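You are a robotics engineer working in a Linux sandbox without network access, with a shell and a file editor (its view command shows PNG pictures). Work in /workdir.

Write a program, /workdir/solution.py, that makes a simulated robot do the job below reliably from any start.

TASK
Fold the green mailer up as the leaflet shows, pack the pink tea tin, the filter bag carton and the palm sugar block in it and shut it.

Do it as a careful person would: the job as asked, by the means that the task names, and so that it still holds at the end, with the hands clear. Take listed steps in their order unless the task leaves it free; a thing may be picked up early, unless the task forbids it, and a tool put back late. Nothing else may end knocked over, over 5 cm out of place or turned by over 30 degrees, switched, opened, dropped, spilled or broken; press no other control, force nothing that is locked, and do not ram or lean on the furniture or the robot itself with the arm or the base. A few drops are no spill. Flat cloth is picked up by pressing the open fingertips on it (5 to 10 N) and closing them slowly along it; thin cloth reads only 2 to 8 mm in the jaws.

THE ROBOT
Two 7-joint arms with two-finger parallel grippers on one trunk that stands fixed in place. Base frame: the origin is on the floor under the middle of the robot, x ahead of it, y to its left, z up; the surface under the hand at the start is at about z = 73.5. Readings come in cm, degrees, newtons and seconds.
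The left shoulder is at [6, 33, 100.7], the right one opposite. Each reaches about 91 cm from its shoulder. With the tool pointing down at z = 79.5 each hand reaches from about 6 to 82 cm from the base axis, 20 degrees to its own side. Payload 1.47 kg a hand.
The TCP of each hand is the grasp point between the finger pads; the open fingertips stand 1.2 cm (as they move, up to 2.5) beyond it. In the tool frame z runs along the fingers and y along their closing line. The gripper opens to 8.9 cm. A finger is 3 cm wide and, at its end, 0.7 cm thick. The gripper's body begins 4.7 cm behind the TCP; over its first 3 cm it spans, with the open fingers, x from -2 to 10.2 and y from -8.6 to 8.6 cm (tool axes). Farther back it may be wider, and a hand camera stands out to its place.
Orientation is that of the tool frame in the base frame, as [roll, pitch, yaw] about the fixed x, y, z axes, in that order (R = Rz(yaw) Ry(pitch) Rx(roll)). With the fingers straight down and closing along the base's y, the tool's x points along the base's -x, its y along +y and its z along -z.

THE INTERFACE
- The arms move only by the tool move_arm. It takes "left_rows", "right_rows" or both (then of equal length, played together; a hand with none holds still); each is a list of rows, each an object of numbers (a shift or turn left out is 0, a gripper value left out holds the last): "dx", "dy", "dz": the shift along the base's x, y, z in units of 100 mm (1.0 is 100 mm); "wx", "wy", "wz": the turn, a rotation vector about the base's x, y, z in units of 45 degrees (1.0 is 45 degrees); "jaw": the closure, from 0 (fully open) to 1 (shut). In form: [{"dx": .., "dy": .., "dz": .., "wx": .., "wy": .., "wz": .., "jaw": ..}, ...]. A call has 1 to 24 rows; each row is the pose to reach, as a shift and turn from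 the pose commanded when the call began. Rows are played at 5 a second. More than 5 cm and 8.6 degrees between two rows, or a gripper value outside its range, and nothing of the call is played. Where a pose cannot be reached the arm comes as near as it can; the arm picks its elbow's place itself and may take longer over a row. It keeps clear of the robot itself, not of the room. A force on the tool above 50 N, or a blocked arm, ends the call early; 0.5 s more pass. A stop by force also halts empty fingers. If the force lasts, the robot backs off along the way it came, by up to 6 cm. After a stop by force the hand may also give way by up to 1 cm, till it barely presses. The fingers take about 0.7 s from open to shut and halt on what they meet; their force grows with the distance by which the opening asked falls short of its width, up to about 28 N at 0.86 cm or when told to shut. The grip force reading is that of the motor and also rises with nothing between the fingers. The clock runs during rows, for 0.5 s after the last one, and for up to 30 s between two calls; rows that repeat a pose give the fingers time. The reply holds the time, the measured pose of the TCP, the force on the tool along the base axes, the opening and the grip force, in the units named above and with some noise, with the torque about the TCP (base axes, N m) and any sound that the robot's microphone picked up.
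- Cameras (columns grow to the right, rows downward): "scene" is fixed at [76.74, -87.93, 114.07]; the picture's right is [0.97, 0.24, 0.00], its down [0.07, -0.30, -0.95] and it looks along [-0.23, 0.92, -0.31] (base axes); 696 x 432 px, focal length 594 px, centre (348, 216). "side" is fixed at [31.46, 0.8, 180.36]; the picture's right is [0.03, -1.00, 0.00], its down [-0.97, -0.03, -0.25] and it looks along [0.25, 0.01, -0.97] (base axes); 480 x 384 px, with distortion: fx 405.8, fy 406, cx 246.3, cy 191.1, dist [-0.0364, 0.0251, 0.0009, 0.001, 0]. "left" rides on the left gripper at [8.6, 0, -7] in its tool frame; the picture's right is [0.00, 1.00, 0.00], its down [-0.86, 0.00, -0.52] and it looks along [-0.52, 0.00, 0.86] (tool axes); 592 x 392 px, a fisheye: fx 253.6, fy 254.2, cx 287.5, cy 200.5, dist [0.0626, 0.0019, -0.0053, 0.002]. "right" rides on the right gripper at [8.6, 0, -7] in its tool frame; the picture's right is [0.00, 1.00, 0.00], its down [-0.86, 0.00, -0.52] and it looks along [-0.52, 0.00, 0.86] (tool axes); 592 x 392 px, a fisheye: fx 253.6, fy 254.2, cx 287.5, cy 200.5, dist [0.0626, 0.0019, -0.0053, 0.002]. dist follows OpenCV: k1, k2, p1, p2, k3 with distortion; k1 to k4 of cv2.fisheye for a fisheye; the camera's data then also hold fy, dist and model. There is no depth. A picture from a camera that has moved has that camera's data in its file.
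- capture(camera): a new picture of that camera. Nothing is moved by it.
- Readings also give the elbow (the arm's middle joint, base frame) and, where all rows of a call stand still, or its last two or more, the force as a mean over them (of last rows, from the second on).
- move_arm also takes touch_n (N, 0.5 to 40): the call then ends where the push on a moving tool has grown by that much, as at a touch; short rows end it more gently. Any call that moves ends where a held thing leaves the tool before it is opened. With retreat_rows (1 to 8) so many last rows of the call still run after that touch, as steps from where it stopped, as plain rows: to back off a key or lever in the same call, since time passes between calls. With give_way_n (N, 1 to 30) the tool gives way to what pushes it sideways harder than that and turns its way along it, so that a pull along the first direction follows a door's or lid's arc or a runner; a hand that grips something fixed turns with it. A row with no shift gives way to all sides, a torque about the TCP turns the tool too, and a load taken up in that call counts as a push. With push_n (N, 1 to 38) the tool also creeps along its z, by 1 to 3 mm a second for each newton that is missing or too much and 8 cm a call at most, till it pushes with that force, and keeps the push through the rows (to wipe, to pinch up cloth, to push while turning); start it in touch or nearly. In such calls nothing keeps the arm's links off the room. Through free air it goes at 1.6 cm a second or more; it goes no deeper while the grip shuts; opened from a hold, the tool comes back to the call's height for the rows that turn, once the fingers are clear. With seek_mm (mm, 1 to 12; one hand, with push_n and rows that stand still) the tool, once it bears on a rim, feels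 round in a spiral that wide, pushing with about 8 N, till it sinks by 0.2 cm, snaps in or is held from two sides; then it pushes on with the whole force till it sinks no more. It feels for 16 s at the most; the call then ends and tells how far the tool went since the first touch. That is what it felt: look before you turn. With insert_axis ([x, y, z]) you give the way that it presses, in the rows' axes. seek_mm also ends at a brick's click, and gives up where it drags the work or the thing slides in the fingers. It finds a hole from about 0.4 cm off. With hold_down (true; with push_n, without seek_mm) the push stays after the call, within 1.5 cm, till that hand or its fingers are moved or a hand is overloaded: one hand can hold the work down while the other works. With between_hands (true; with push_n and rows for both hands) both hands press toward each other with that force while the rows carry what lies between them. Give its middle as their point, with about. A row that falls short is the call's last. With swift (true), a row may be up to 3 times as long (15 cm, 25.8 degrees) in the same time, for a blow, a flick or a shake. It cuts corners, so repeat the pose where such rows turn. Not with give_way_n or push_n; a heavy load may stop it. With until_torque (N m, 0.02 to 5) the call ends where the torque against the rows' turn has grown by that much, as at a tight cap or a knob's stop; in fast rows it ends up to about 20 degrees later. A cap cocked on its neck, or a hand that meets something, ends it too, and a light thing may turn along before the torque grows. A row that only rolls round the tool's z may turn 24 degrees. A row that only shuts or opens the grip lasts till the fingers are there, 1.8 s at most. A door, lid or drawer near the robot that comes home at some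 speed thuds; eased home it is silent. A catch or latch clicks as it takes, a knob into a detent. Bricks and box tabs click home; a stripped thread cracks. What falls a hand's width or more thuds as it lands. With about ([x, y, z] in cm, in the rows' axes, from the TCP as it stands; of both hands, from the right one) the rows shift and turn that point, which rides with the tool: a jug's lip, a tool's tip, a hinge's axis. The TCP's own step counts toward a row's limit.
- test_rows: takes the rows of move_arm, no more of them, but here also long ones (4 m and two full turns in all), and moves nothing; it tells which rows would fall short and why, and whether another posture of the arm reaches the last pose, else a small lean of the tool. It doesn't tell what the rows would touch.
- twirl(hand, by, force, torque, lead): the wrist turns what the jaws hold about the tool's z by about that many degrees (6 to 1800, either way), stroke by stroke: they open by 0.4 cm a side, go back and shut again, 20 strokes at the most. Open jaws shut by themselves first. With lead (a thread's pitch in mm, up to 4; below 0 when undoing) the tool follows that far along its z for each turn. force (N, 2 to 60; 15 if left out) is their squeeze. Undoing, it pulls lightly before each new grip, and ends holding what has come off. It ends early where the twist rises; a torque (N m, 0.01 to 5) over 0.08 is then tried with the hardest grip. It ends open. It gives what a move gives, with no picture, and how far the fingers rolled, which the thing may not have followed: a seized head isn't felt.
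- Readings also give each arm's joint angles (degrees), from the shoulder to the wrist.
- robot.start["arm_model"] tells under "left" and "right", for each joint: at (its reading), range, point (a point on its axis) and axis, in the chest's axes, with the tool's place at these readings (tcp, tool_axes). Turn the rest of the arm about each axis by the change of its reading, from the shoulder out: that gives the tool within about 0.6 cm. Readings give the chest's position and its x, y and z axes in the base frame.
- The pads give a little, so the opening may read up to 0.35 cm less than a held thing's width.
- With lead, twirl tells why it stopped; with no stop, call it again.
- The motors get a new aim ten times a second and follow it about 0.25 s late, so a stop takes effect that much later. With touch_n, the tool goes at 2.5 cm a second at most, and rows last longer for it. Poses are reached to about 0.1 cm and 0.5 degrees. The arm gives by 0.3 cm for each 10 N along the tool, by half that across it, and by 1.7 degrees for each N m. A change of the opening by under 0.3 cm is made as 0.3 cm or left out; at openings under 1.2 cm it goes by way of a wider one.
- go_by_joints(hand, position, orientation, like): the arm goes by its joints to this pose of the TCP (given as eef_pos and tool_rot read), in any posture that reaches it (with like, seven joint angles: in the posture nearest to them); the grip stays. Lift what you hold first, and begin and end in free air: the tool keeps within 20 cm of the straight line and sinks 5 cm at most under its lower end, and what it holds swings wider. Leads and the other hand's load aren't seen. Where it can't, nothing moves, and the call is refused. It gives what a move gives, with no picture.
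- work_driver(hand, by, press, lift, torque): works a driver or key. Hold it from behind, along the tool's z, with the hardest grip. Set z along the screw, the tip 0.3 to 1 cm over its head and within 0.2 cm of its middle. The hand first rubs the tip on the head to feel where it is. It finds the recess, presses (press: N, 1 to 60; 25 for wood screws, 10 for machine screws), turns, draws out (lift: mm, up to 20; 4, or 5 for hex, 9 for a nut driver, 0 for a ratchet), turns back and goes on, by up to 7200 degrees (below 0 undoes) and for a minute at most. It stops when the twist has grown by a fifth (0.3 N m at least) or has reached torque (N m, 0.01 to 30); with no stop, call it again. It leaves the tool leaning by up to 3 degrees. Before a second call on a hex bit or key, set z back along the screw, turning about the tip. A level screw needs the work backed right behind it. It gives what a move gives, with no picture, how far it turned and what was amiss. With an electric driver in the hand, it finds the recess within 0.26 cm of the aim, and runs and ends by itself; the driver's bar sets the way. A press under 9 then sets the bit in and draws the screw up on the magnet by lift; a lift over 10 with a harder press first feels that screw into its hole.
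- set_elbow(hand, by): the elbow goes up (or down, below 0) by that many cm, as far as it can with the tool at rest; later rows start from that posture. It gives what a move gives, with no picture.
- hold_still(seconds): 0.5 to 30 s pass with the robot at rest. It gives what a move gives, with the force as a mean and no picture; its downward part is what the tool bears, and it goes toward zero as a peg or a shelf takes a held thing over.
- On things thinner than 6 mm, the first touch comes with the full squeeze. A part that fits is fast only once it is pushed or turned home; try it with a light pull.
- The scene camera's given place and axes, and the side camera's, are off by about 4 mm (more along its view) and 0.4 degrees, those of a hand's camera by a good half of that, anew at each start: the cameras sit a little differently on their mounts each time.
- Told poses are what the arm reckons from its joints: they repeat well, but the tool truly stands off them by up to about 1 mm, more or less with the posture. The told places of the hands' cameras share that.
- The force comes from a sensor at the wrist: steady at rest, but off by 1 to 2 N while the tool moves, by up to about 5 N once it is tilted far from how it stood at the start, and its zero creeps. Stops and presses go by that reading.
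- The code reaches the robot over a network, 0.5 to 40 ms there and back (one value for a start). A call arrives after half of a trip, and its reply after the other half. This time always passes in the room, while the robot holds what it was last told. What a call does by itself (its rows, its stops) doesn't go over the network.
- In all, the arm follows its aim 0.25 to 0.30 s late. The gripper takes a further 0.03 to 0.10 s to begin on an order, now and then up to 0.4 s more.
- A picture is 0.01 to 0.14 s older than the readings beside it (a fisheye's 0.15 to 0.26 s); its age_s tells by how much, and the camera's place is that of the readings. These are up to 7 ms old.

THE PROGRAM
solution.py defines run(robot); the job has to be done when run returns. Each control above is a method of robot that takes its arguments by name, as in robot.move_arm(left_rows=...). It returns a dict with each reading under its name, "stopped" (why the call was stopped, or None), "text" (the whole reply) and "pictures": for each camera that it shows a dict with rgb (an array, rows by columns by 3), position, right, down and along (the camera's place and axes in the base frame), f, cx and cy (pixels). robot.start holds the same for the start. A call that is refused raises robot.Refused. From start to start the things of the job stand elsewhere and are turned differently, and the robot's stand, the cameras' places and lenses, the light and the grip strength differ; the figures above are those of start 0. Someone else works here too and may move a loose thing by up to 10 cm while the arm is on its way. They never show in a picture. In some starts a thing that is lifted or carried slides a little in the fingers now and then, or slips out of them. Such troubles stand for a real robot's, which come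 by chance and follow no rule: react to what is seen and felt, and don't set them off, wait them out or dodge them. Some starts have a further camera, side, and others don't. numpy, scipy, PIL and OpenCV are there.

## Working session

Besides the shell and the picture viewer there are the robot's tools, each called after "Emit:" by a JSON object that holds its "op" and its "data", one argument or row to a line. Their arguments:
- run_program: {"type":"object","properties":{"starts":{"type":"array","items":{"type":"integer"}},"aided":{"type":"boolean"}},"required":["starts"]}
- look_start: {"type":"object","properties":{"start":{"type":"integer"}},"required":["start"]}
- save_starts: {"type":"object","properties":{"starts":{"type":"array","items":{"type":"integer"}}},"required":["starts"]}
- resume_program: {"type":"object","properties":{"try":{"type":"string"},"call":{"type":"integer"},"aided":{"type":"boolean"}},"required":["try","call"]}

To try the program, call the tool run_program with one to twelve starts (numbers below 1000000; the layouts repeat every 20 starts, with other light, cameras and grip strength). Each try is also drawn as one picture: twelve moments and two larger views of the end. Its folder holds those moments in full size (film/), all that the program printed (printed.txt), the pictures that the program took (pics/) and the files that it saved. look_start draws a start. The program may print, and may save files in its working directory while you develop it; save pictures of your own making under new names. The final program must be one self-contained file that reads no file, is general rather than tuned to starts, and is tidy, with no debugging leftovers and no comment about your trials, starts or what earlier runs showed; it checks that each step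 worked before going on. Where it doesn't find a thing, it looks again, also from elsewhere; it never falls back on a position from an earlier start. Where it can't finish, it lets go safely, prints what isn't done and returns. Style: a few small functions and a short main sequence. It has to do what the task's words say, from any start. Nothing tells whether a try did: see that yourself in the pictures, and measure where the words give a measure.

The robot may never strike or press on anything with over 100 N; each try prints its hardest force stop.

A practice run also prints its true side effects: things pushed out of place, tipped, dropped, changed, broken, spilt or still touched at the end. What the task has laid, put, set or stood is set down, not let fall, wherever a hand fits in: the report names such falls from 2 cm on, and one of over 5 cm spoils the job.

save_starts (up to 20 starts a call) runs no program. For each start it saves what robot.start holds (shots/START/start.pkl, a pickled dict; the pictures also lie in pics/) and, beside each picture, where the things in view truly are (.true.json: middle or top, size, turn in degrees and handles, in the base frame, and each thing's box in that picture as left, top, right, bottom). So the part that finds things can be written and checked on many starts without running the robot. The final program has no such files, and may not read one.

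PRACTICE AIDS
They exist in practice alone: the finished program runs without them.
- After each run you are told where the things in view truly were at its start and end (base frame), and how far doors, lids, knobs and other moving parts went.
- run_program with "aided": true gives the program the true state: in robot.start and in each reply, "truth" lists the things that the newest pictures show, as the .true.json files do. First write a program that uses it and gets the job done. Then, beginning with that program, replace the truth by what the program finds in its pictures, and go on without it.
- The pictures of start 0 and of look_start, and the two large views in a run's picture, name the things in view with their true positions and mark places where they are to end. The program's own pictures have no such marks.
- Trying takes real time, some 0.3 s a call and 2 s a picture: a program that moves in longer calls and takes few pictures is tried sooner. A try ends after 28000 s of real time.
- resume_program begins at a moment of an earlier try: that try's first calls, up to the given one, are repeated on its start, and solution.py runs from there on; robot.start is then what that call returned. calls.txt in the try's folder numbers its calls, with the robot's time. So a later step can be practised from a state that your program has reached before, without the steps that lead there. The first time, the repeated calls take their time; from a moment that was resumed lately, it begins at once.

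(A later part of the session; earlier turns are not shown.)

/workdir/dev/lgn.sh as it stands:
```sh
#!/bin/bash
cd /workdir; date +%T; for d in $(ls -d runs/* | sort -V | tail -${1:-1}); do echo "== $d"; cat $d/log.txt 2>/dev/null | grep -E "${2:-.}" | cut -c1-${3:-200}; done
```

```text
truly, at the end (base frame, cm): green mailer middle [47.9, 19.5, 73.6], turned -89.0 degrees; pink tea tin middle [50.8, 18.1, 74.8], turned 91.0 degrees; filter bag carton middle [45.7, 18.1, 74.7], turned 92.0 degrees; palm sugar block middle [48.1, 25.3, 74.7], turned 179.0 degrees; green mailer right wall top middle [48.0, 10.5, 79.9], turned to 93.4 degrees (shut 90.0, open 0.0); green mailer left wall top middle [47.8, 28.6, 79.9], turned to 90.9 degrees (shut 90.0, open 0.0); green mailer right lid wing middle [48.1, 11.3, 77.4], turned to 89.0 degrees (shut 90.0, open 0.0); green mailer right outer wall middle [48.0, 10.2, 76.8], turned to 89.6 degrees (shut 90.0, open 0.0); green mailer right front ear middle [44.7, 10.5, 76.7], turned to 89.5 degrees (shut 90.0, open 0.0); green mailer right inner wall middle [48.0, 10.9, 76.8], turned to 86.0 degrees (shut 90.0, open 0.0); green mailer left lid wing middle [47.9, 27.8, 77.4], turned to 89.0 degrees (shut 90.0, open 0.0); green mailer lid middle [48.0, 19.5, 79.7], turned to 91.3 degrees (shut 90.0, open 0.0); green mailer left front ear middle [44.5, 28.5, 76.7], turned to 89.5 degrees (shut 90.0, open 0.0); green mailer left outer wall middle [47.8, 28.9, 76.8], turned to 89.6 degrees (shut 90.0, open 0.0); green mailer right back ear middle [51.3, 10.6, 76.6], turned to 89.5 degrees (shut 90.0, open 0.0); green mailer left inner wall middle [47.8, 28.2, 76.8], turned to 88.4 degrees (shut 90.0, open 0.0)
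truly, parts that move: green mailer back wall turns from 90 (shut) to 0 (open) degrees: -0 at the start, -0 to 150.6 on the way, 91 at the end; green mailer right back ear turns from 90 (shut) to 0 (open) degrees: 0 at the start, -36.9 to 158.3 on the way, 89.5 at the end; green mailer lid turns from 90 (shut) to 0 (open) degrees: -0 at the start, -25.1 to 91.3 on the way, 91.3 at the end; green mailer right outer wall turns from 90 (shut) to 0 (open) degrees: -0 at the start, -0 to 90.4 on the way, 89.6 at the end; green mailer right lid wing turns from 90 (shut) to 0 (open) degrees: 0 at the start, -1.7 to 150.7 on the way, 89 at the end; green mailer left back ear turns from 90 (shut) to 0 (open) degrees: 0 at the start, -36.9 to 154.1 on the way, 89.5 at the end; green mailer tuck flap turns from 90 (shut) to 0 (open) degrees: -0 at the start, -0.1 to 112.3 on the way, 88.3 at the end; green mailer right wall top turns from 90 (shut) to 0 (open) degrees: -0 at the start, -0 to 98 on the way, 93.4 at the end

start 56: the program ran to its end; ended at 627 s after 362 calls; force stops 0; side effects: none; picture: runs/067_start56/film.png
truly, at the start (base frame, cm): green mailer middle [50.2, 12.3, 73.6], turned 1.0 degrees; pink tea tin middle [57.5, -29.0, 75.4], turned 13.0 degrees; green mailer inside top [50.2, 12.7, 73.8], turned 1.0 degrees; filter bag carton middle [56.1, -20.1, 75.3], turned 4.0 degrees; palm sugar block middle [54.7, -11.2, 75.3], turned 12.0 degrees; green mailer back wall middle [50.0, 21.4, 73.6], turned to -0.0 degrees (shut 90.0, open 0.0); green mailer left outer wall middle [37.7, 12.0, 73.6], turned to -0.0 degrees (shut 90.0, open 0.0); green mailer front wall middle [50.4, 3.3, 73.6], turned to 0.0 degrees (shut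 90.0, open 0.0); green mailer left back ear middle [38.4, 21.0, 73.6], turned to 0.0 degrees (shut 90.0, open 0.0); green mailer left front ear middle [38.8, 3.1, 73.6], turned to -0.0 degrees (shut 90.0, open 0.0); green mailer left wall top middle [34.2, 11.9, 73.6], turned to -0.0 degrees (shut 90.0, open 0.0); green mailer right outer wall middle [62.7, 12.6, 73.6], turned to -0.0 degrees (shut 90.0, open 0.0); green mailer right back ear middle [61.6, 21.5, 73.6], turned to 0.0 degrees (shut 90.0, open 0.0); green mailer left inner wall middle [30.8, 11.9, 73.6], turned to -0.0 degrees (shut 90.0, open 0.0); green mailer right front ear middle [62.0, 3.7, 73.6], turned to -0.0 degrees (shut 90.0, open 0.0); green mailer lid middle [49.8, 30.3, 73.6], turned to -0.0 degrees (shut 90.0, open 0.0)
truly, at the end (base frame, cm): green mailer middle [47.9, 19.3, 73.6], turned -91.0 degrees; pink tea tin middle [50.8, 17.9, 74.8], turned 90.0 degrees; filter bag carton middle [45.3, 18.0, 74.7], turned 89.0 degrees; palm sugar block middle [48.1, 25.2, 74.7], turned 178.0 degrees; green mailer right wall top middle [47.7, 10.3, 79.9], turned to 91.4 degrees (shut 90.0, open 0.0); green mailer left wall top middle [48.0, 28.3, 79.9], turned to 93.1 degrees (shut 90.0, open 0.0); green mailer right lid wing middle [47.8, 11.1, 77.5], turned to 89.1 degrees (shut 90.0, open 0.0); green mailer right outer wall middle [47.7, 10.0, 76.8], turned to 89.6 degrees (shut 90.0, open 0.0); green mailer right front ear middle [44.5, 10.4, 76.7], turned to 89.5 degrees (shut 90.0, open 0.0); green mailer right inner wall middle [47.7, 10.7, 76.8], turned to 88.0 degrees (shut 90.0, open 0.0); green mailer left lid wing middle [48.0, 27.5, 77.5], turned to 90.1 degrees (shut 90.0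, open 0.0); green mailer left front ear middle [44.7, 28.4, 76.7], turned to 89.5 degrees (shut 90.0, open 0.0); green mailer left outer wall middle [48.0, 28.7, 76.8], turned to 89.6 degrees (shut 90.0, open 0.0); green mailer lid middle [47.9, 19.3, 79.8], turned to 90.9 degrees (shut 90.0, open 0.0); green mailer left inner wall middle [48.0, 28.0, 76.8], turned to 86.2 degrees (shut 90.0, open 0.0); green mailer right back ear middle [51.0, 10.3, 76.6], turned to 89.5 degrees (shut 90.0, open 0.0)
truly, parts that move: green mailer back wall turns from 90 (shut) to 0 (open) degrees: -0 at the start, -0 to 152.5 on the way, 90.7 at the end; green mailer left outer wall turns from 90 (shut) to 0 (open) degrees: -0 at the start, -0 to 90.4 on the way, 89.6 at the end; green mailer front wall turns from 90 (shut) to 0 (open) degrees: 0 at the start, 0 to 152.5 on the way, 89.7 at the end; green mailer left back ear turns from 90 (shut) to 0 (open) degrees: 0 at the start, -44.4 to 153.1 on the way, 89.5 at the end; green mailer left front ear turns from 90 (shut) to 0 (open) degrees: -0 at the start, -49.9 to 151.3 on the way, 89.5 at the end; green mailer left wall top turns from 90 (shut) to 0 (open) degrees: -0 at the start, -0.4 to 94.9 on the way, 93.1 at the end; green mailer right outer wall turns from 90 (shut) to 0 (open) degrees: -0 at the start, -0 to 90.4 on the way, 89.6 at the end; green mailer right back ear turns from 90 (shut) to 0 (open) degrees: 0 at the start, -44.4 to 160.5 on the way, 89.5 at the end

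start 57: the program ran to its end; ended at 709 s after 409 calls; force stops 0; side effects: none; picture: runs/067_start57/film.png
truly, at the start (base frame, cm): green mailer middle [57.2, 8.1, 73.6], turned -132.0 degrees; pink tea tin middle [52.8, -23.8, 75.4], turned -101.0 degrees; green mailer inside top [57.5, 7.8, 73.8], turned -132.0 degrees; filter bag carton middle [61.5, -26.1, 75.3], turned -110.0 degrees; palm sugar block middle [70.2, -28.5, 75.3], turned -102.0 degrees; green mailer right front ear middle [42.8, 5.5, 73.6], turned to -0.0 degrees (shut 90.0, open 0.0); green mailer right outer wall middle [48.8, -1.2, 73.6], turned to -0.0 degrees (shut 90.0, open 0.0); green mailer right wall top middle [46.5, -3.8, 73.6], turned to 0.0 degrees (shut 90.0, open 0.0); green mailer right inner wall middle [44.2, -6.3, 73.6], turned to 0.0 degrees (shut 90.0, open 0.0); green mailer front wall middle [50.5, 14.1, 73.6], turned to 0.0 degrees (shut 90.0, open 0.0); order board middle [61.5, -26.1, 73.9], turned -105.0 degrees; green mailer right back ear middle [56.0, -6.5, 73.6], turned to 0.0 degrees (shut 90.0, open 0.0); green mailer right lid wing middle [63.5, -11.8, 73.6], turned to 0.0 degrees (shut 90.0, open 0.0); green mailer back wall middle [63.9, 2.0, 73.6], turned to -0.0 degrees (shut 90.0, open 0.0); green mailer left front ear middle [58.4, 22.7, 73.6], turned to -0.0 degrees (shut 90.0, open 0.0); green mailer left outer wall middle [65.6, 17.4, 73.6], turned to -0.0 degrees (shut 90.0, open 0.0)
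truly, at the end (base frame, cm): green mailer middle [47.5, 15.2, 73.6], turned -92.0 degrees; pink tea tin middle [50.4, 13.8, 74.8], turned 88.0 degrees; green mailer inside top [47.9, 15.2, 73.8], turned -92.0 degrees; filter bag carton middle [45.0, 13.9, 74.7], turned 88.0 degrees; palm sugar block middle [48.1, 21.1, 74.7], turned -4.0 degrees; green mailer right wall top middle [47.2, 6.2, 79.9], turned to 91.2 degrees (shut 90.0, open 0.0); green mailer left wall top middle [47.8, 24.2, 79.9], turned to 92.4 degrees (shut 90.0, open 0.0); green mailer right lid wing middle [47.3, 7.0, 77.4], turned to 90.0 degrees (shut 90.0, open 0.0); green mailer right outer wall middle [47.2, 5.9, 76.8], turned to 89.6 degrees (shut 90.0, open 0.0); green mailer right front ear middle [43.9, 6.3, 76.7], turned to 89.5 degrees (shut 90.0, open 0.0); green mailer right inner wall middle [47.2, 6.6, 76.8], turned to 88.2 degrees (shut 90.0, open 0.0); green mailer left lid wing middle [47.8, 23.4, 77.4], turned to 90.1 degrees (shut 90.0, open 0.0); green mailer left front ear middle [44.5, 24.3, 76.7], turned to 89.5 degrees (shut 90.0, open 0.0); green mailer left outer wall middle [47.8, 24.6, 76.8], turned to 89.6 degrees (shut 90.0, open 0.0); green mailer lid middle [47.5, 15.2, 79.7], turned to 91.0 degrees (shut 90.0, open 0.0); green mailer left inner wall middle [47.8, 23.8, 76.8], turned to 87.0 degrees (shut 90.0, open 0.0)
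truly, parts that move: green mailer right front ear turns from 90 (shut) to 0 (open) degrees: -0 at the start, -48.4 to 153.8 on the way, 89.5 at the end; green mailer right outer wall turns from 90 (shut) to 0 (open) degrees: -0 at the start, -0 to 90.4 on the way, 89.6 at the end; green mailer right wall top turns from 90 (shut) to 0 (open) degrees: 0 at the start, -0.2 to 99 on the way, 91.2 at the end; green mailer right inner wall turns from 90 (shut) to 0 (open) degrees: 0 at the start, 0 to 110 on the way, 88.2 at the end; green mailer front wall turns from 90 (shut) to 0 (open) degrees: 0 at the start, -0.1 to 152.1 on the way, 89.3 at the end; green mailer right back ear turns from 90 (shut) to 0 (open) degrees: 0 at the start, -47.8 to 160 on the way, 89.5 at the end; green mailer right lid wing turns from 90 (shut) to 0 (open) degrees: 0 at the start, -1.7 to 154.3 on the way, 90 at the end; green mailer back wall turns from 90 (shut) to 0 (open) degrees: -0 at the start, -0 to 153.4 on the way, 91 at the end

start 58: the program ran to its end; ended at 635 s after 376 calls; force stops 0; side effects: none; picture: runs/067_start58/film.png
truly, at the start (base frame, cm): green mailer middle [56.0, 22.9, 73.6], turned -58.0 degrees; pink tea tin middle [58.8, -12.5, 75.4], turned 141.0 degrees; green mailer inside top [56.4, 23.1, 73.8], turned -58.0 degrees; filter bag carton middle [52.7, -19.2, 75.3], turned 132.0 degrees; palm sugar block middle [46.7, -25.8, 75.3], turned 140.0 degrees; green mailer left front ear middle [42.3, 28.1, 73.6], turned to -0.0 degrees (shut 90.0, open 0.0); green mailer front wall middle [48.4, 18.1, 73.6], turned to 0.0 degrees (shut 90.0, open 0.0); order board middle [52.7, -19.2, 73.9], turned 137.0 degrees;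 green mailer left outer wall middle [49.4, 33.5, 73.6], turned to -0.0 degrees (shut 90.0, open 0.0); green mailer left wall top middle [47.6, 36.5, 73.6], turned to 0.0 degrees (shut 90.0, open 0.0); green mailer right front ear middle [54.6, 8.3, 73.6], turned to -0.0 degrees (shut 90.0, open 0.0); green mailer left inner wall middle [45.8, 39.4, 73.6], turned to 0.0 degrees (shut 90.0, open 0.0); green mailer right outer wall middle [62.6, 12.3, 73.6], turned to -0.0 degrees (shut 90.0, open 0.0); green mailer left back ear middle [57.5, 37.5, 73.6], turned to 0.0 degrees (shut 90.0, open 0.0); green mailer back wall middle [63.7, 27.7, 73.6], turned to -0.0 degrees (shut 90.0, open 0.0); green mailer right wall top middle [64.4, 9.3, 73.6], turned to 0.0 degrees (shut 90.0, open 0.0)
truly, at the end (base frame, cm): green mailer middle [48.3, 19.3, 73.6], turned -92.0 degrees; pink tea tin middle [51.3, 17.8, 74.8], turned -92.0 degrees; filter bag carton middle [46.0, 18.0, 74.7], turned -92.0 degrees; palm sugar block middle [48.9, 25.2, 74.7], turned 175.0 degrees; green mailer right wall top middle [48.0, 10.3, 80.0], turned to 87.3 degrees (shut 90.0, open 0.0); green mailer left wall top middle [48.5, 28.4, 80.0], turned to 87.7 degrees (shut 90.0, open 0.0); green mailer right lid wing middle [48.1, 11.2, 77.5], turned to 91.0 degrees (shut 90.0, open 0.0); green mailer right outer wall middle [48.0, 10.0, 76.8], turned to 89.6 degrees (shut 90.0, open 0.0); green mailer right inner wall middle [48.0, 10.7, 76.9], turned to 92.1 degrees (shut 90.0, open 0.0); green mailer left lid wing middle [48.6, 27.6, 77.5], turned to 89.0 degrees (shut 90.0, open 0.0); green mailer left front ear middle [45.3, 28.4, 76.7], turned to 89.5 degrees (shut 90.0, open 0.0);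 green mailer left outer wall middle [48.6, 28.7, 76.8], turned to 89.6 degrees (shut 90.0, open 0.0); green mailer lid middle [48.3, 19.3, 79.8], turned to 90.6 degrees (shut 90.0, open 0.0); green mailer left inner wall middle [48.5, 28.0, 76.9], turned to 91.6 degrees (shut 90.0, open 0.0); green mailer right back ear middle [51.2, 10.2, 76.6], turned to 89.5 degrees (shut 90.0, open 0.0); green mailer left back ear middle [51.8, 28.2, 76.6], turned to 89.5 degrees (shut 90.0, open 0.0)
truly, parts that move: green mailer left front ear turns from 90 (shut) to 0 (open) degrees: -0 at the start, -52.6 to 149.3 on the way, 89.5 at the end; green mailer front wall turns from 90 (shut) to 0 (open) degrees: 0 at the start, 0 to 153.2 on the way, 89.7 at the end; green mailer left outer wall turns from 90 (shut) to 0 (open) degrees: -0 at the start, -0.2 to 90.4 on the way, 89.6 at the end; green mailer left wall top turns from 90 (shut) to 0 (open) degrees: 0 at the start, -0.5 to 91 on the way, 87.7 at the end; green mailer right front ear turns from 90 (shut) to 0 (open) degrees: -0 at the start, -52.6 to 151.1 on the way, 89.5 at the end; green mailer left inner wall turns from 90 (shut) to 0 (open) degrees: 0 at the start, 0 to 110.4 on the way, 91.6 at the end; green mailer right outer wall turns from 90 (shut) to 0 (open) degrees: -0 at the start, -0 to 90.4 on the way, 89.6 at the end; green mailer left back ear turns from 90 (shut) to 0 (open) degrees: 0 at the start, -40.5 to 153.3 on the way, 89.5 at the end

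start 41: the program ran to its end; ended at 622 s after 363 calls; force stops 0; side effects: none; picture: runs/067_start41/film.png
truly, at the start (base frame, cm): green mailer middle [43.9, 12.2, 73.6], turned -126.0 degrees; pink tea tin middle [61.8, -27.3, 75.4], turned 61.0 degrees; green mailer inside top [44.2, 12.0, 73.8], turned -126.0 degrees; filter bag carton middle [54.2, -22.4, 75.3], turned 52.0 degrees; palm sugar block middle [46.6, -17.6, 75.3], turned 60.0 degrees; green mailer back wall middle [51.2, 6.9, 73.6], turned to -0.0 degrees (shut 90.0, open 0.0); green mailer front wall middle [36.6, 17.5, 73.6], turned to 0.0 degrees (shut 90.0, open 0.0); green mailer right outer wall middle [36.5, 2.1, 73.6], turned to -0.0 degrees (shut 90.0, open 0.0); green mailer right back ear middle [44.3, -2.4, 73.6], turned to 0.0 degrees (shut 90.0, open 0.0); green mailer left outer wall middle [51.2, 22.4, 73.6], turned to -0.0 degrees (shut 90.0, open 0.0); green mailer left back ear middle [57.9, 16.4, 73.6], turned to 0.0 degrees (shut 90.0, open 0.0); green mailer right wall top middle [34.5, -0.7, 73.6], turned to 0.0 degrees (shut 90.0, open 0.0); green mailer lid middle [58.4, 1.7, 73.6], turned to -0.0 degrees (shut 90.0, open 0.0); green mailer right front ear middle [29.8, 8.1, 73.6], turned to -0.0 degrees (shut 90.0, open 0.0); green mailer left front ear middle [43.5, 26.9, 73.6], turned to -0.0 degrees (shut 90.0, open 0.0); green mailer left wall top middle [53.2, 25.2, 73.6], turned to 0.0 degrees (shut 90.0, open 0.0)
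truly, at the end (base frame, cm): green mailer middle [48.6, 18.1, 73.6], turned -92.0 degrees; pink tea tin middle [51.5, 16.6, 74.8], turned 87.0 degrees; green mailer inside top [49.0, 18.1, 73.8], turned -92.0 degrees; filter bag carton middle [46.4, 16.6, 74.7], turned 89.0 degrees; palm sugar block middle [48.9, 23.9, 74.7], turned 177.0 degrees; green mailer right wall top middle [48.3, 9.1, 79.9], turned to 90.8 degrees (shut 90.0, open 0.0); green mailer left wall top middle [48.8, 27.1, 79.9], turned to 93.2 degrees (shut 90.0, open 0.0); green mailer right lid wing middle [48.4, 9.8, 77.4], turned to 89.0 degrees (shut 90.0, open 0.0); green mailer right front ear middle [45.0, 9.2, 76.7], turned to 89.5 degrees (shut 90.0, open 0.0); green mailer right outer wall middle [48.3, 8.7, 76.8], turned to 89.6 degrees (shut 90.0, open 0.0); green mailer right inner wall middle [48.3, 9.4, 76.8], turned to 88.6 degrees (shut 90.0, open 0.0); green mailer left lid wing middle [48.9, 26.3, 77.4], turned to 89.0 degrees (shut 90.0, open 0.0); green mailer left outer wall middle [48.8, 27.4, 76.8], turned to 89.6 degrees (shut 90.0, open 0.0); green mailer left front ear middle [45.5, 27.2, 76.7], turned to 89.5 degrees (shut 90.0, open 0.0); green mailer left inner wall middle [48.8, 26.7, 76.8], turned to 86.2 degrees (shut 90.0, open 0.0); green mailer lid middle [48.6, 18.1, 79.7], turned to 91.2 degrees (shut 90.0, open 0.0)
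truly, parts that move: green mailer back wall turns from 90 (shut) to 0 (open) degrees: -0 at the start, -0 to 152.3 on the way, 91 at the end; green mailer front wall turns from 90 (shut) to 0 (open) degrees: 0 at the start, 0 to 153.1 on the way, 89.3 at the end; green mailer right outer wall turns from 90 (shut) to 0 (open) degrees: -0 at the start, -0 to 90.4 on the way, 89.6 at the end; green mailer right back ear turns from 90 (shut) to 0 (open) degrees: 0 at the start, -43.6 to 159.9 on the way, 89.5 at the end; green mailer left outer wall turns from 90 (shut) to 0 (open) degrees: -0 at the start, -0.6 to 90.4 on the way, 89.6 at the end; green mailer left back ear turns from 90 (shut) to 0 (open) degrees: 0 at the start, -43.6 to 152.3 on the way, 89.5 at the end; green mailer right wall top turns from 90 (shut) to 0 (open) degrees: 0 at the start, -0.2 to 98 on the way, 90.8 at the end; green mailer lid turns from 90 (shut) to 0 (open) degrees: -0 at the start, -26.8 to 91.2 on the way, 91.2 at the end
```

```bash
cd /workdir; dev/lgn.sh 10 "TROUBLE|CRASH|False|  ! " 170 | grep -v "heard: click"; for d in runs/067*; do echo $d $(grep goods $d/log.txt | tail -1); done
```

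```text
19:13:16
== runs/067_start41
== runs/067_start43
   TROUBLE 182 the palm sugar block is not gripped well < pick:934 pack:1008
== runs/067_start49
   ! 267 move_arm stopped in row 4 (right hand): the held thing left the tool; the commanded pose is now the measured one
   TROUBLE 268 the pink tea tin has slipped from the fingers < put:973 pack:1008
   TROUBLE 478 the lid is not shut < shut:1085
== runs/067_start50
== runs/067_start53
== runs/067_start54
   TROUBLE 187 the palm sugar block is not gripped well < pick:934 pack:1008
   TROUBLE 210 the palm sugar block is not gripped well < pick:934 pack:1008
   TROUBLE 233 the palm sugar block is not gripped well < pick:934 pack:1008
   TROUBLE 256 the palm sugar block is not gripped well < pick:934 pack:1008
   TROUBLE 279 the palm sugar block is not gripped well < pick:934 pack:1008
step pack palm sugar block False #286
== runs/067_start55
== runs/067_start56
== runs/067_start57
== runs/067_start58
runs/067_start41 goods pa[-5.7,0.3 -2 z0.3] pi[1.3,3.1 0 z0.3] fi[1.5,-2.1 1 z0.3]
runs/067_start43 goods pa[-5.8,0.2 -2 z0.3] pi[1.4,3.2 0 z0.3] fi[1.4,-2.3 1 z0.3]
runs/067_start49 goods pa[-5.3,0.3 -1 z0.3] pi[1.4,3.1 0 z0.3] fi[1.4,-2.2 -1 z0.3]
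runs/067_start50 goods pa[-5.8,0.4 -3 z0.3] pi[1.4,3.1 0 z0.3] fi[1.4,-2.2 0 z0.3]
runs/067_start53 goods pa[-5.8,0.2 -3 z0.3] pi[1.4,3.0 0 z0.3] fi[1.4,-2.4 1 z0.3]
runs/067_start54
runs/067_start55 goods pa[-5.7,0.3 -2 z0.3] pi[1.4,3.0 0 z0.3] fi[1.4,-2.2 1 z0.3]
runs/067_start56 goods pa[-5.7,0.3 -2 z0.3] pi[1.4,3.1 0 z0.3] fi[1.4,-2.4 1 z0.3]
runs/067_start57 goods pa[-5.8,0.4 -2 z0.3] pi[1.3,3.1 1 z0.3] fi[1.4,-2.4 1 z0.3]
runs/067_start58 goods pa[-5.8,0.5 -3 z0.3] pi[1.4,3.0 0 z0.3] fi[1.4,-2.2 0 z0.3]
```

```bash
cd /workdir && ls && wc -l src/* && cat src/a_geom.py src/b_see.py
```

```text
__pycache__
dev
dump.py
parts.py
pics
runs
shots
solution.py
src
start0
  106 src/a_geom.py
  180 src/b_see.py
  254 src/c_arms.py
  110 src/d_cage.py
  229 src/e_walls.py
  136 src/f_pack.py
   72 src/g_lid.py
   36 src/h_main.py
 1123 total
"""Folds a die-cut mailer, packs three goods in it and shuts it, with two arms and their hand cameras.

Lengths are in cm and angles in degrees. A frame is [x, y, yaw, z]. The mailer's frame lies under the middle of its
base, with u along the front wall and v toward the lid. A hand's pose is [u, v, z, heading, lean_u, lean_v, gap]:
the point between the fingertips, the side its camera is on, where the wrist leans to, and the opening of the jaws.
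"""
import contextlib
import re

import cv2
import numpy as np
from scipy.spatial.transform import Rotation

HANDS = ('left', 'right')
TABLE = 73.5
OPEN = 8.9
CARD = 0.3
BOARD = 0.9
GOODS = {
    'palm sugar block': dict(size=(6, 4, 1.8), looks=dict(white=(5.25, 3.1, 0), wood=(6, 4, 1.8)),
                             across=1, off=0, slot=(-3.0, 0.3), home=(-5.55, 0.3)),
    'pink tea tin': dict(size=(7.5, 5, 2), looks=dict(white=(6.55, 3.85, 0), pink=(7.4, 4.9, 2)),
                         across=0, off=1.5, slot=(1.4, 1.8), home=(1.4, 3.1)),
    'filter bag carton': dict(size=(7, 4.8, 1.8), looks=dict(white=(7, 4.75, 1.8), bright=(7, 4.8, 0)),
                              across=0, off=0, slot=(1.4, -2.3), home=(1.4, -2.3))}


# ---------------------------------------------------------------- geometry

def sin(angle):
    return np.sin(np.radians(angle))


def cos(angle):
    return np.cos(np.radians(angle))


def wrap(angle):
    return (angle + 180) % 360 - 180


def bearing(vector):
    return np.degrees(np.arctan2(vector[1], vector[0]))


def turned(points, angle):
    return np.asarray(points, float)[..., :2] @ [[cos(angle), sin(angle)], [-sin(angle), cos(angle)]]


def placed(points, frame):
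    """Points of a frame, in the robot's base frame."""
    return np.c_[turned(points, frame[2]) + frame[:2], points[:, 2] + frame[3]]


def dense(corners, spacing=0.8):
    """Evenly spread points along a closed outline."""
    corners = np.array(corners, float)
    return np.vstack([np.linspace(a, b, int(np.linalg.norm(b - a) / spacing) + 1, endpoint=False)
                      for a, b in zip(corners, np.roll(corners, -1, 0))])


def outward(outline):
    """The outward normals of a closed outline, as long as the spacing of its points."""
    normal = turned(np.roll(outline, -1, 0) - np.roll(outline, 1, 0), 90) / 2
    return normal * np.sign((normal * outline).sum())


def die_cut():
    """The panels of the flat mailer, parents first: name -> (parent, point on its crease, way out, outline, its normals)."""
    def both(half):
        return half + [(-u, v) for u, v in half[::-1]]
    panels = {
        'base': (None, (0, 0), 0, both([(9.3, -5.9), (9.3, 5.9)])),
        'front': ('base', (0, -5.9), -90, both([(0.6, -11.3), (1.3, -12.2), (9, -12.2), (9, -5.9)])),
        'back': ('base', (0, 5.9), 90, both([(9, 5.9), (9, 12.2)])),
        'lid': ('back', (0, 12.2), 90, both([(8.2, 12.2), (8.2, 23.67)])),
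        'tuck': ('lid', (0, 23.67), 90, both([(7.7, 23.67), (7.7, 27.5), (7.1, 28.7), (6, 29.3)]))}
    ear = [(9, 6.1), (13.9, 6.1), (14.3, 6.6), (14.3, 10.4), (12, 11.75), (9, 12)]
    wing = [(8.2, 12.4), (9.5, 12.7), (11, 13.7), (12.5, 15.4), (13.6, 17.3), (13.6, 21), (8.2, 22.85)]
    for side, hand in zip((-1, 1), HANDS):
        for name, parent, outline in (
                ('front ear', 'front', [(u, -v) for u, v in ear]), ('back ear', 'back', ear), ('wing', 'lid', wing),
                ('outer', 'base', [(9.3, -5.9), (15.63, -5.9), (15.63, 5.9), (9.3, 5.9)]),
                ('top', f'{hand} outer', [(15.63, -5.5), (16.3, -5.5), (16.3, 5.5), (15.63, 5.5)]),
                ('inner', f'{hand} top', [(16.3, -5.5), (22.4, -5.2), (22.4, 5.2), (16.3, 5.5)])):
            panels[f'{hand} {name}'] = (parent, (side * outline[0][0], 0), 90 - 90 * side, np.array(outline) * [side, 1])
    return {name: (*panel[:3], dense(panel[3]), outward(dense(panel[3]))) for name, panel in panels.items()}


PANELS = die_cut()


def mailer(state, eye):
    """The outline of each panel as the eye sees it, for a state that holds the frame and the folds."""
    frame = state['frame']
    faces, poses = [], {None: (Rotation.from_euler('z', frame[2], degrees=True).as_matrix(), np.r_[frame[:2], frame[3] + CARD / 2])}
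    for name, (parent, crease, out, outline, rim) in PANELS.items():
        axes, origin = poses[parent]
        fold = cv2.Rodrigues(np.array([sin(out), -cos(out), 0]) * np.radians(state.get(name, 0)))[0]
        axes, origin = poses[name] = axes @ fold, origin + axes @ (np.eye(3) - fold)[:, :2] @ crease
        sight = (eye - origin) @ axes
        edge_shown = np.tanh(((sight[:2] - outline) * rim).sum(1))
        faces.append(origin + np.c_[outline, -edge_shown * np.tanh(sight[2]) * CARD / 2] @ axes.T)
    return faces


# ---------------------------------------------------------------- seeing

def table_colour(picture):
    """The colour in which a camera shows the grey table."""
    rgb = cv2.GaussianBlur(picture['rgb'].astype(np.float32), (0, 0), 0.8) + 4
    tint = np.log(rgb[..., 1:2] / rgb[..., ::2])
    dull = (np.abs(tint - 0.05).max(-1) < 0.2) & (rgb[..., 1] > 50)
    return np.median(rgb[dull & (np.abs(tint - np.median(tint[dull], 0)).max(-1) < 0.06)], 0)


class View:
    """A hand camera's picture, as maps of how well each pixel fits a colour."""

    def __init__(self, hand, picture, table, fingers):
        self.hand = hand
        self.eye = np.array(picture['position'], float)
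        self.axes = np.array([picture['right'], picture['down'], picture['along']], float)
        self.focal, self.centre = np.array([picture['f'], picture['fy']]), np.array([picture['cx'], picture['cy']])
        self.lens = np.r_[picture['dist'][::-1], 1]
        red, green, blue = np.moveaxis((cv2.GaussianBlur(picture['rgb'].astype(np.float32), (0, 0), 0.8) + 4) / table, -1, 0)
        over_red, over_blue = np.log(green / red), np.log(green / blue)
        rows, columns = (np.indices(red.shape) - self.centre[::-1, None, None]) / self.focal[0]
        hidden = (rows > 0.6) | (np.hypot(rows, columns) > 1.12)
        hidden |= filled([cv2.convexHull(self.pixels(finger, np.zeros(6)).astype(np.float32)) for finger in fingers], red.shape) > 0
        self.green = np.where(hidden, np.nan, np.minimum(over_red / 0.37, over_blue / 0.24).clip(0, 1))
        cut_edge = cv2.morphologyEx((over_blue / 0.24).clip(0, 1) * (green > 0.15), cv2.MORPH_TOPHAT, np.ones((11, 11)))
        self.card = np.maximum(self.green, np.minimum(cut_edge, cv2.dilate(np.nan_to_num(self.green), np.ones((11, 11)))))
        self.card = np.where(hidden, np.nan, cv2.morphologyEx(np.nan_to_num(self.card), cv2.MORPH_CLOSE, np.ones((3, 3))))
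        self.cover = np.nan_to_num(self.green - 0.45)
        tint = np.maximum(np.maximum(over_blue, 0) + np.maximum(-over_red, 0), over_red - 0.2)
        self.white = np.where(hidden, np.nan, (0.5 * np.log(np.minimum(green, blue)) - 2 * tint).clip(-2, 1))
        self.bright = np.where(hidden, np.nan, np.log(green).clip(-2, 2))
        self.pink = np.minimum(-over_red / 0.6, -over_blue / 0.25).clip(0, 1)
        self.wood = np.minimum(-over_red / 0.2, (over_blue + 0.3 * over_red) / 0.15).clip(0, 1)
        self.grey = np.minimum((green - 0.2) / 0.3, (0.25 - np.hypot(over_red, over_blue)) / 0.2).clip(0, 1)

    def pixels(self, points, mount):
        """Where points appear; mount is the shift and turn by which the camera sits off its told place."""
        ray = (points - self.eye) @ self.axes.T - mount[:3]
        ray = ray + np.cross(np.radians(mount[3:]), ray)
        aside = np.hypot(ray[..., 0], ray[..., 1]) + 1e-9
        angle = np.minimum(np.arctan2(aside, ray[..., 2]), 1.5)
        return self.centre + self.focal * ray[..., :2] * (angle * np.polyval(self.lens, angle ** 2) / aside)[..., None]


def sample(image, pixels, outside=0.0):
    return cv2.remap(image, pixels.astype(np.float32), None, cv2.INTER_LINEAR, borderValue=outside)


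def filled(outlines, shape, fine=1):
    """The share of each pixel that lies within any of the outlines."""
    mask = np.zeros(np.multiply(shape, fine), np.uint8)
    for outline in outlines:
        cv2.fillPoly(mask, [np.round(((outline + 0.5) * fine - 0.5) * 16).astype(np.int32)], 255, shift=4)
    return cv2.resize(mask, shape[::-1], interpolation=cv2.INTER_AREA) / np.float32(255)


def plan_grid(centre, reach, cell, z):
    steps = np.arange(-reach, reach + cell / 2, cell)
    return np.dstack([*np.meshgrid(centre[0] + steps, centre[1] + steps), np.full((len(steps),) * 2, z)])


def rough_frame(views, state, reach, yaws):
    """The frame within reach of the given one in which the mailer covers the most green."""
    frame, cell, half, found = state['frame'], 0.5, 50, []
    plans = [sample(view.cover, view.pixels(plan_grid(frame, half + reach, cell, frame[3]), state[view.hand]))
             for view in views]
    for yaw in frame[2] + np.array(yaws):
        score = 0
        for view, plan in zip(views, plans):
            shadows = [view.eye[:2] + (face - view.eye)[:, :2] * (view.eye[2] - frame[3]) / np.maximum(view.eye[2] - face[:, 2:], 1)
                       for face in mailer({**state, 'frame': [*frame[:2], yaw, frame[3]]}, view.eye)]
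            score = score + cv2.matchTemplate(plan, filled([(s - frame[:2] + half) / cell for s in shadows], (201, 201)), cv2.TM_CCORR)
        _, best, _, at = cv2.minMaxLoc(score)
        found.append((best, *(frame[:2] + np.array(at) * cell - reach), yaw, frame[3]))
    return np.array(max(found)[1:])


def coverage(views, state):
    """How well the mailer's silhouette covers the green and spares the rest."""
    return sum((view.cover * filled([view.pixels(face, state[view.hand]) for face in mailer(state, view.eye)], view.cover.shape)).sum()
               for view in views)


def outline_edges(image, outlines, reach):
    """For the visible points of the silhouette: their index, outward normal, weight, and how far out the colour ends (or nan)."""
    pixels, normal = np.vstack(outlines), np.vstack([outward(outline) for outline in outlines])
    spacing = np.linalg.norm(normal, axis=1) + 1e-9
    normal = normal / spacing[:, None]
    across = sample(filled(outlines, image.shape, 4) + 0 * image, pixels[:, None] + normal[:, None] * np.arange(-2.5, 3)[:, None], np.nan)
    drawn = across.sum(1) - 3
    index = np.flatnonzero((across[:, 0] - across[:, -1] > 0.9) & (drawn < 1))
    steps = np.arange(-reach - 2, reach + 2.1, 0.25)
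    profile = sample(image, pixels[:, None] + normal[:, None] * steps[:, None], np.nan)[index]
    drop = np.nan_to_num(np.minimum(profile[:, :-16], profile[:, 4:-12]) - np.maximum(profile[:, 12:-4], profile[:, 16:]))
    slope = np.nan_to_num(profile[:, 5:-11] - profile[:, 11:-5]) * (drop > 0.25) * (1 - 0.3 * np.abs(steps[8:-8]) / reach)
    offset = np.where(slope.max(1) > 0.15, steps[8:-8][slope.argmax(1)] - drawn[index], np.nan)
    return index, normal[index], np.minimum(spacing[index] / 5, 1), offset


def fit(views, colour, shape, state, spread, reaches=(14, 10, 7, 5, 3, 3, 3)):
    """Refines those entries of the state (frame, folds, camera mounts) whose spread is given, so that the shape meets the edges of the colour.

    Returns the new state and the share of the silhouette at which an edge is seen.
    """
    cuts = np.cumsum([np.size(s) for s in spread.values()])

    def changed(x):
        return {**state, **{key: state.get(key, 0) + (part * s).reshape(np.shape(s))
                            for (key, s), part in zip(spread.items(), np.split(x, cuts))}}

    def outlines(view, now):
        faces = shape(now, view.eye)
        return np.split(view.pixels(np.vstack(faces), now[view.hand]), np.cumsum([len(f) for f in faces])[:-1])

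    x, unit = np.zeros(cuts[-1]), np.eye(cuts[-1])
    for reach in reaches:
        matrix, pull, hits, total = unit.copy(), -x, 0, 5
        for view in views:
            drawn = outlines(view, changed(x))
            index, normal, weight, offset = outline_edges(getattr(view, colour), drawn, reach)
            slopes = np.array([((np.vstack(outlines(view, changed(x + 0.01 * e))) - np.vstack(drawn))[index] * normal).sum(1) / 0.01 for e in unit])
            weighted = slopes * np.nan_to_num(0.3 * weight / (1 + (3 * offset / reach) ** 2))
            matrix, pull = matrix + weighted @ slopes.T, pull + weighted @ np.nan_to_num(offset)
            hits, total = hits + weight @ (np.abs(offset) < 2.5), total + weight.sum()
        x = x + np.linalg.solve(matrix, pull)
    return changed(x), hits / total


def blobs(mask, grid, least):
    """The patches of at least that area in a plan, as (area, corners of the convex hull), largest first."""
    contours, _ = cv2.findContours(mask.astype(np.uint8), cv2.RETR_LIST, cv2.CHAIN_APPROX_SIMPLE)
    hulls = [grid[hull[:, 0, 1], hull[:, 0, 0], :2].astype(np.float32) for hull in map(cv2.convexHull, contours)]
    return sorted([(cv2.contourArea(hull), hull) for hull in hulls if cv2.contourArea(hull) >= least], key=lambda blob: -blob[0])


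def map_table(views, state):
    """The x of the table's near edge, the x at which the leaflet begins, the y at which the board ends and the board's middle."""
    frame = state['frame']
    grid = plan_grid((60, 5), 55, 0.5, frame[3])
    x, y = grid[..., 0], grid[..., 1]
    plans = {name: np.max([cv2.blur(np.nan_to_num(sample(getattr(view, name), view.pixels(grid, state[view.hand]))), (3, 3)) for view in views], 0) > 0.6
             for name in ('grey', 'green', 'wood')}
    bare = ((plans['grey'] | plans['green'] | plans['wood'])[np.abs(y[:, 0] - 10) < 35].mean(0) < 0.6) & (x[0] < frame[0])
    near = x[0, bare].max(initial=15)
    blank = filled([(face[:, :2] - grid[0, 0, :2]) / 0.5 for face in mailer(state, views[0].eye)], x.shape)
    pictures = blobs(plans['green'] & (cv2.dilate(blank, np.ones((9, 9))) == 0) & (x > frame[0]) & (y > -15), grid, 8)
    boards = blobs(plans['wood'] & (x > near) & (np.abs(y) < 45), grid, 80)
    if boards:
        return dict(near=near, far=min([hull[:, 0].min() - 3 for _, hull in pictures], default=110),
                    board=boards[0][1][:, 1].max(), middle=cv2.minAreaRect(boards[0][1])[0])


def match_good(view, mounts, good, colour, around, reach):
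    """How well a good is matched by one of its colours, within reach of a frame and at that frame's height; and where."""
    (*sides, depth), height, cell, found = good['looks'][colour], good['size'][2], 0.2, []
    pixels = view.pixels(plan_grid(around, reach + 5, cell, around[3] + height), mounts[view.hand])
    plan, pink = np.nan_to_num(sample(getattr(view, colour), pixels)), sample(view.pink, pixels)
    for yaw in range(0, 180, 6):
        outside = (np.abs(turned(plan_grid((0, 0), 5, cell, 0), -yaw)) - np.divide(sides, 2)).max(-1)
        inside, rim, band = (np.float32(zone / zone.sum()) for zone in (outside < 0, np.abs(outside - 0.25) < 0.25, np.abs(outside) < 0.6))
        mean, square = (cv2.matchTemplate(image, (inside + rim) / 2, cv2.TM_CCORR) for image in (plan, plan ** 2))
        score = cv2.matchTemplate(plan, (inside - rim) / 2, cv2.TM_CCORR) / np.sqrt(square - mean ** 2 + 0.01)
        edged_pink = (6 * cv2.matchTemplate(pink, band, cv2.TM_CCORR) - 1).clip(0, 1)
        _, best, _, at = cv2.minMaxLoc(score - np.abs(edged_pink - ('pink' in good['looks'])) / 2)
        found.append((best, *(around[:2] + np.array(at) * cell - reach), yaw, around[3]))
    outline = dense(np.array([(1, 1), (-1, 1), (-1, -1), (1, -1)]) * sides / 2, 0.3)
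    faces = [np.c_[outline, np.full(len(outline), z)] for z in {height, height - depth}]
    now, share = fit([view], colour, lambda now, eye: [placed(face, now['frame']) for face in faces],
                     {**mounts, 'frame': np.array(max(found)[1:])}, {'frame': np.array([1, 1, 10, 0.3])}, reaches=(6, 4, 3, 3))
    return max(found)[0] + share, np.r_[now['frame'][:3], around[3]]


def find_good(view, mounts, good, around, reach, heights=(0, BOARD)):
    """The frame of a good that lies within reach of a point, at one of the heights over the table, or None."""
    for colour in good['looks']:
        score, frame = max((match_good(view, mounts, good, colour, np.r_[around[:2], 0, TABLE + z], reach) for z in heights), key=lambda match: match[0])
        find_good.last = (*getattr(find_good, 'last', ()), score)[-1 - (colour != 'white'):]
        if score > 1.42:
            return frame
```

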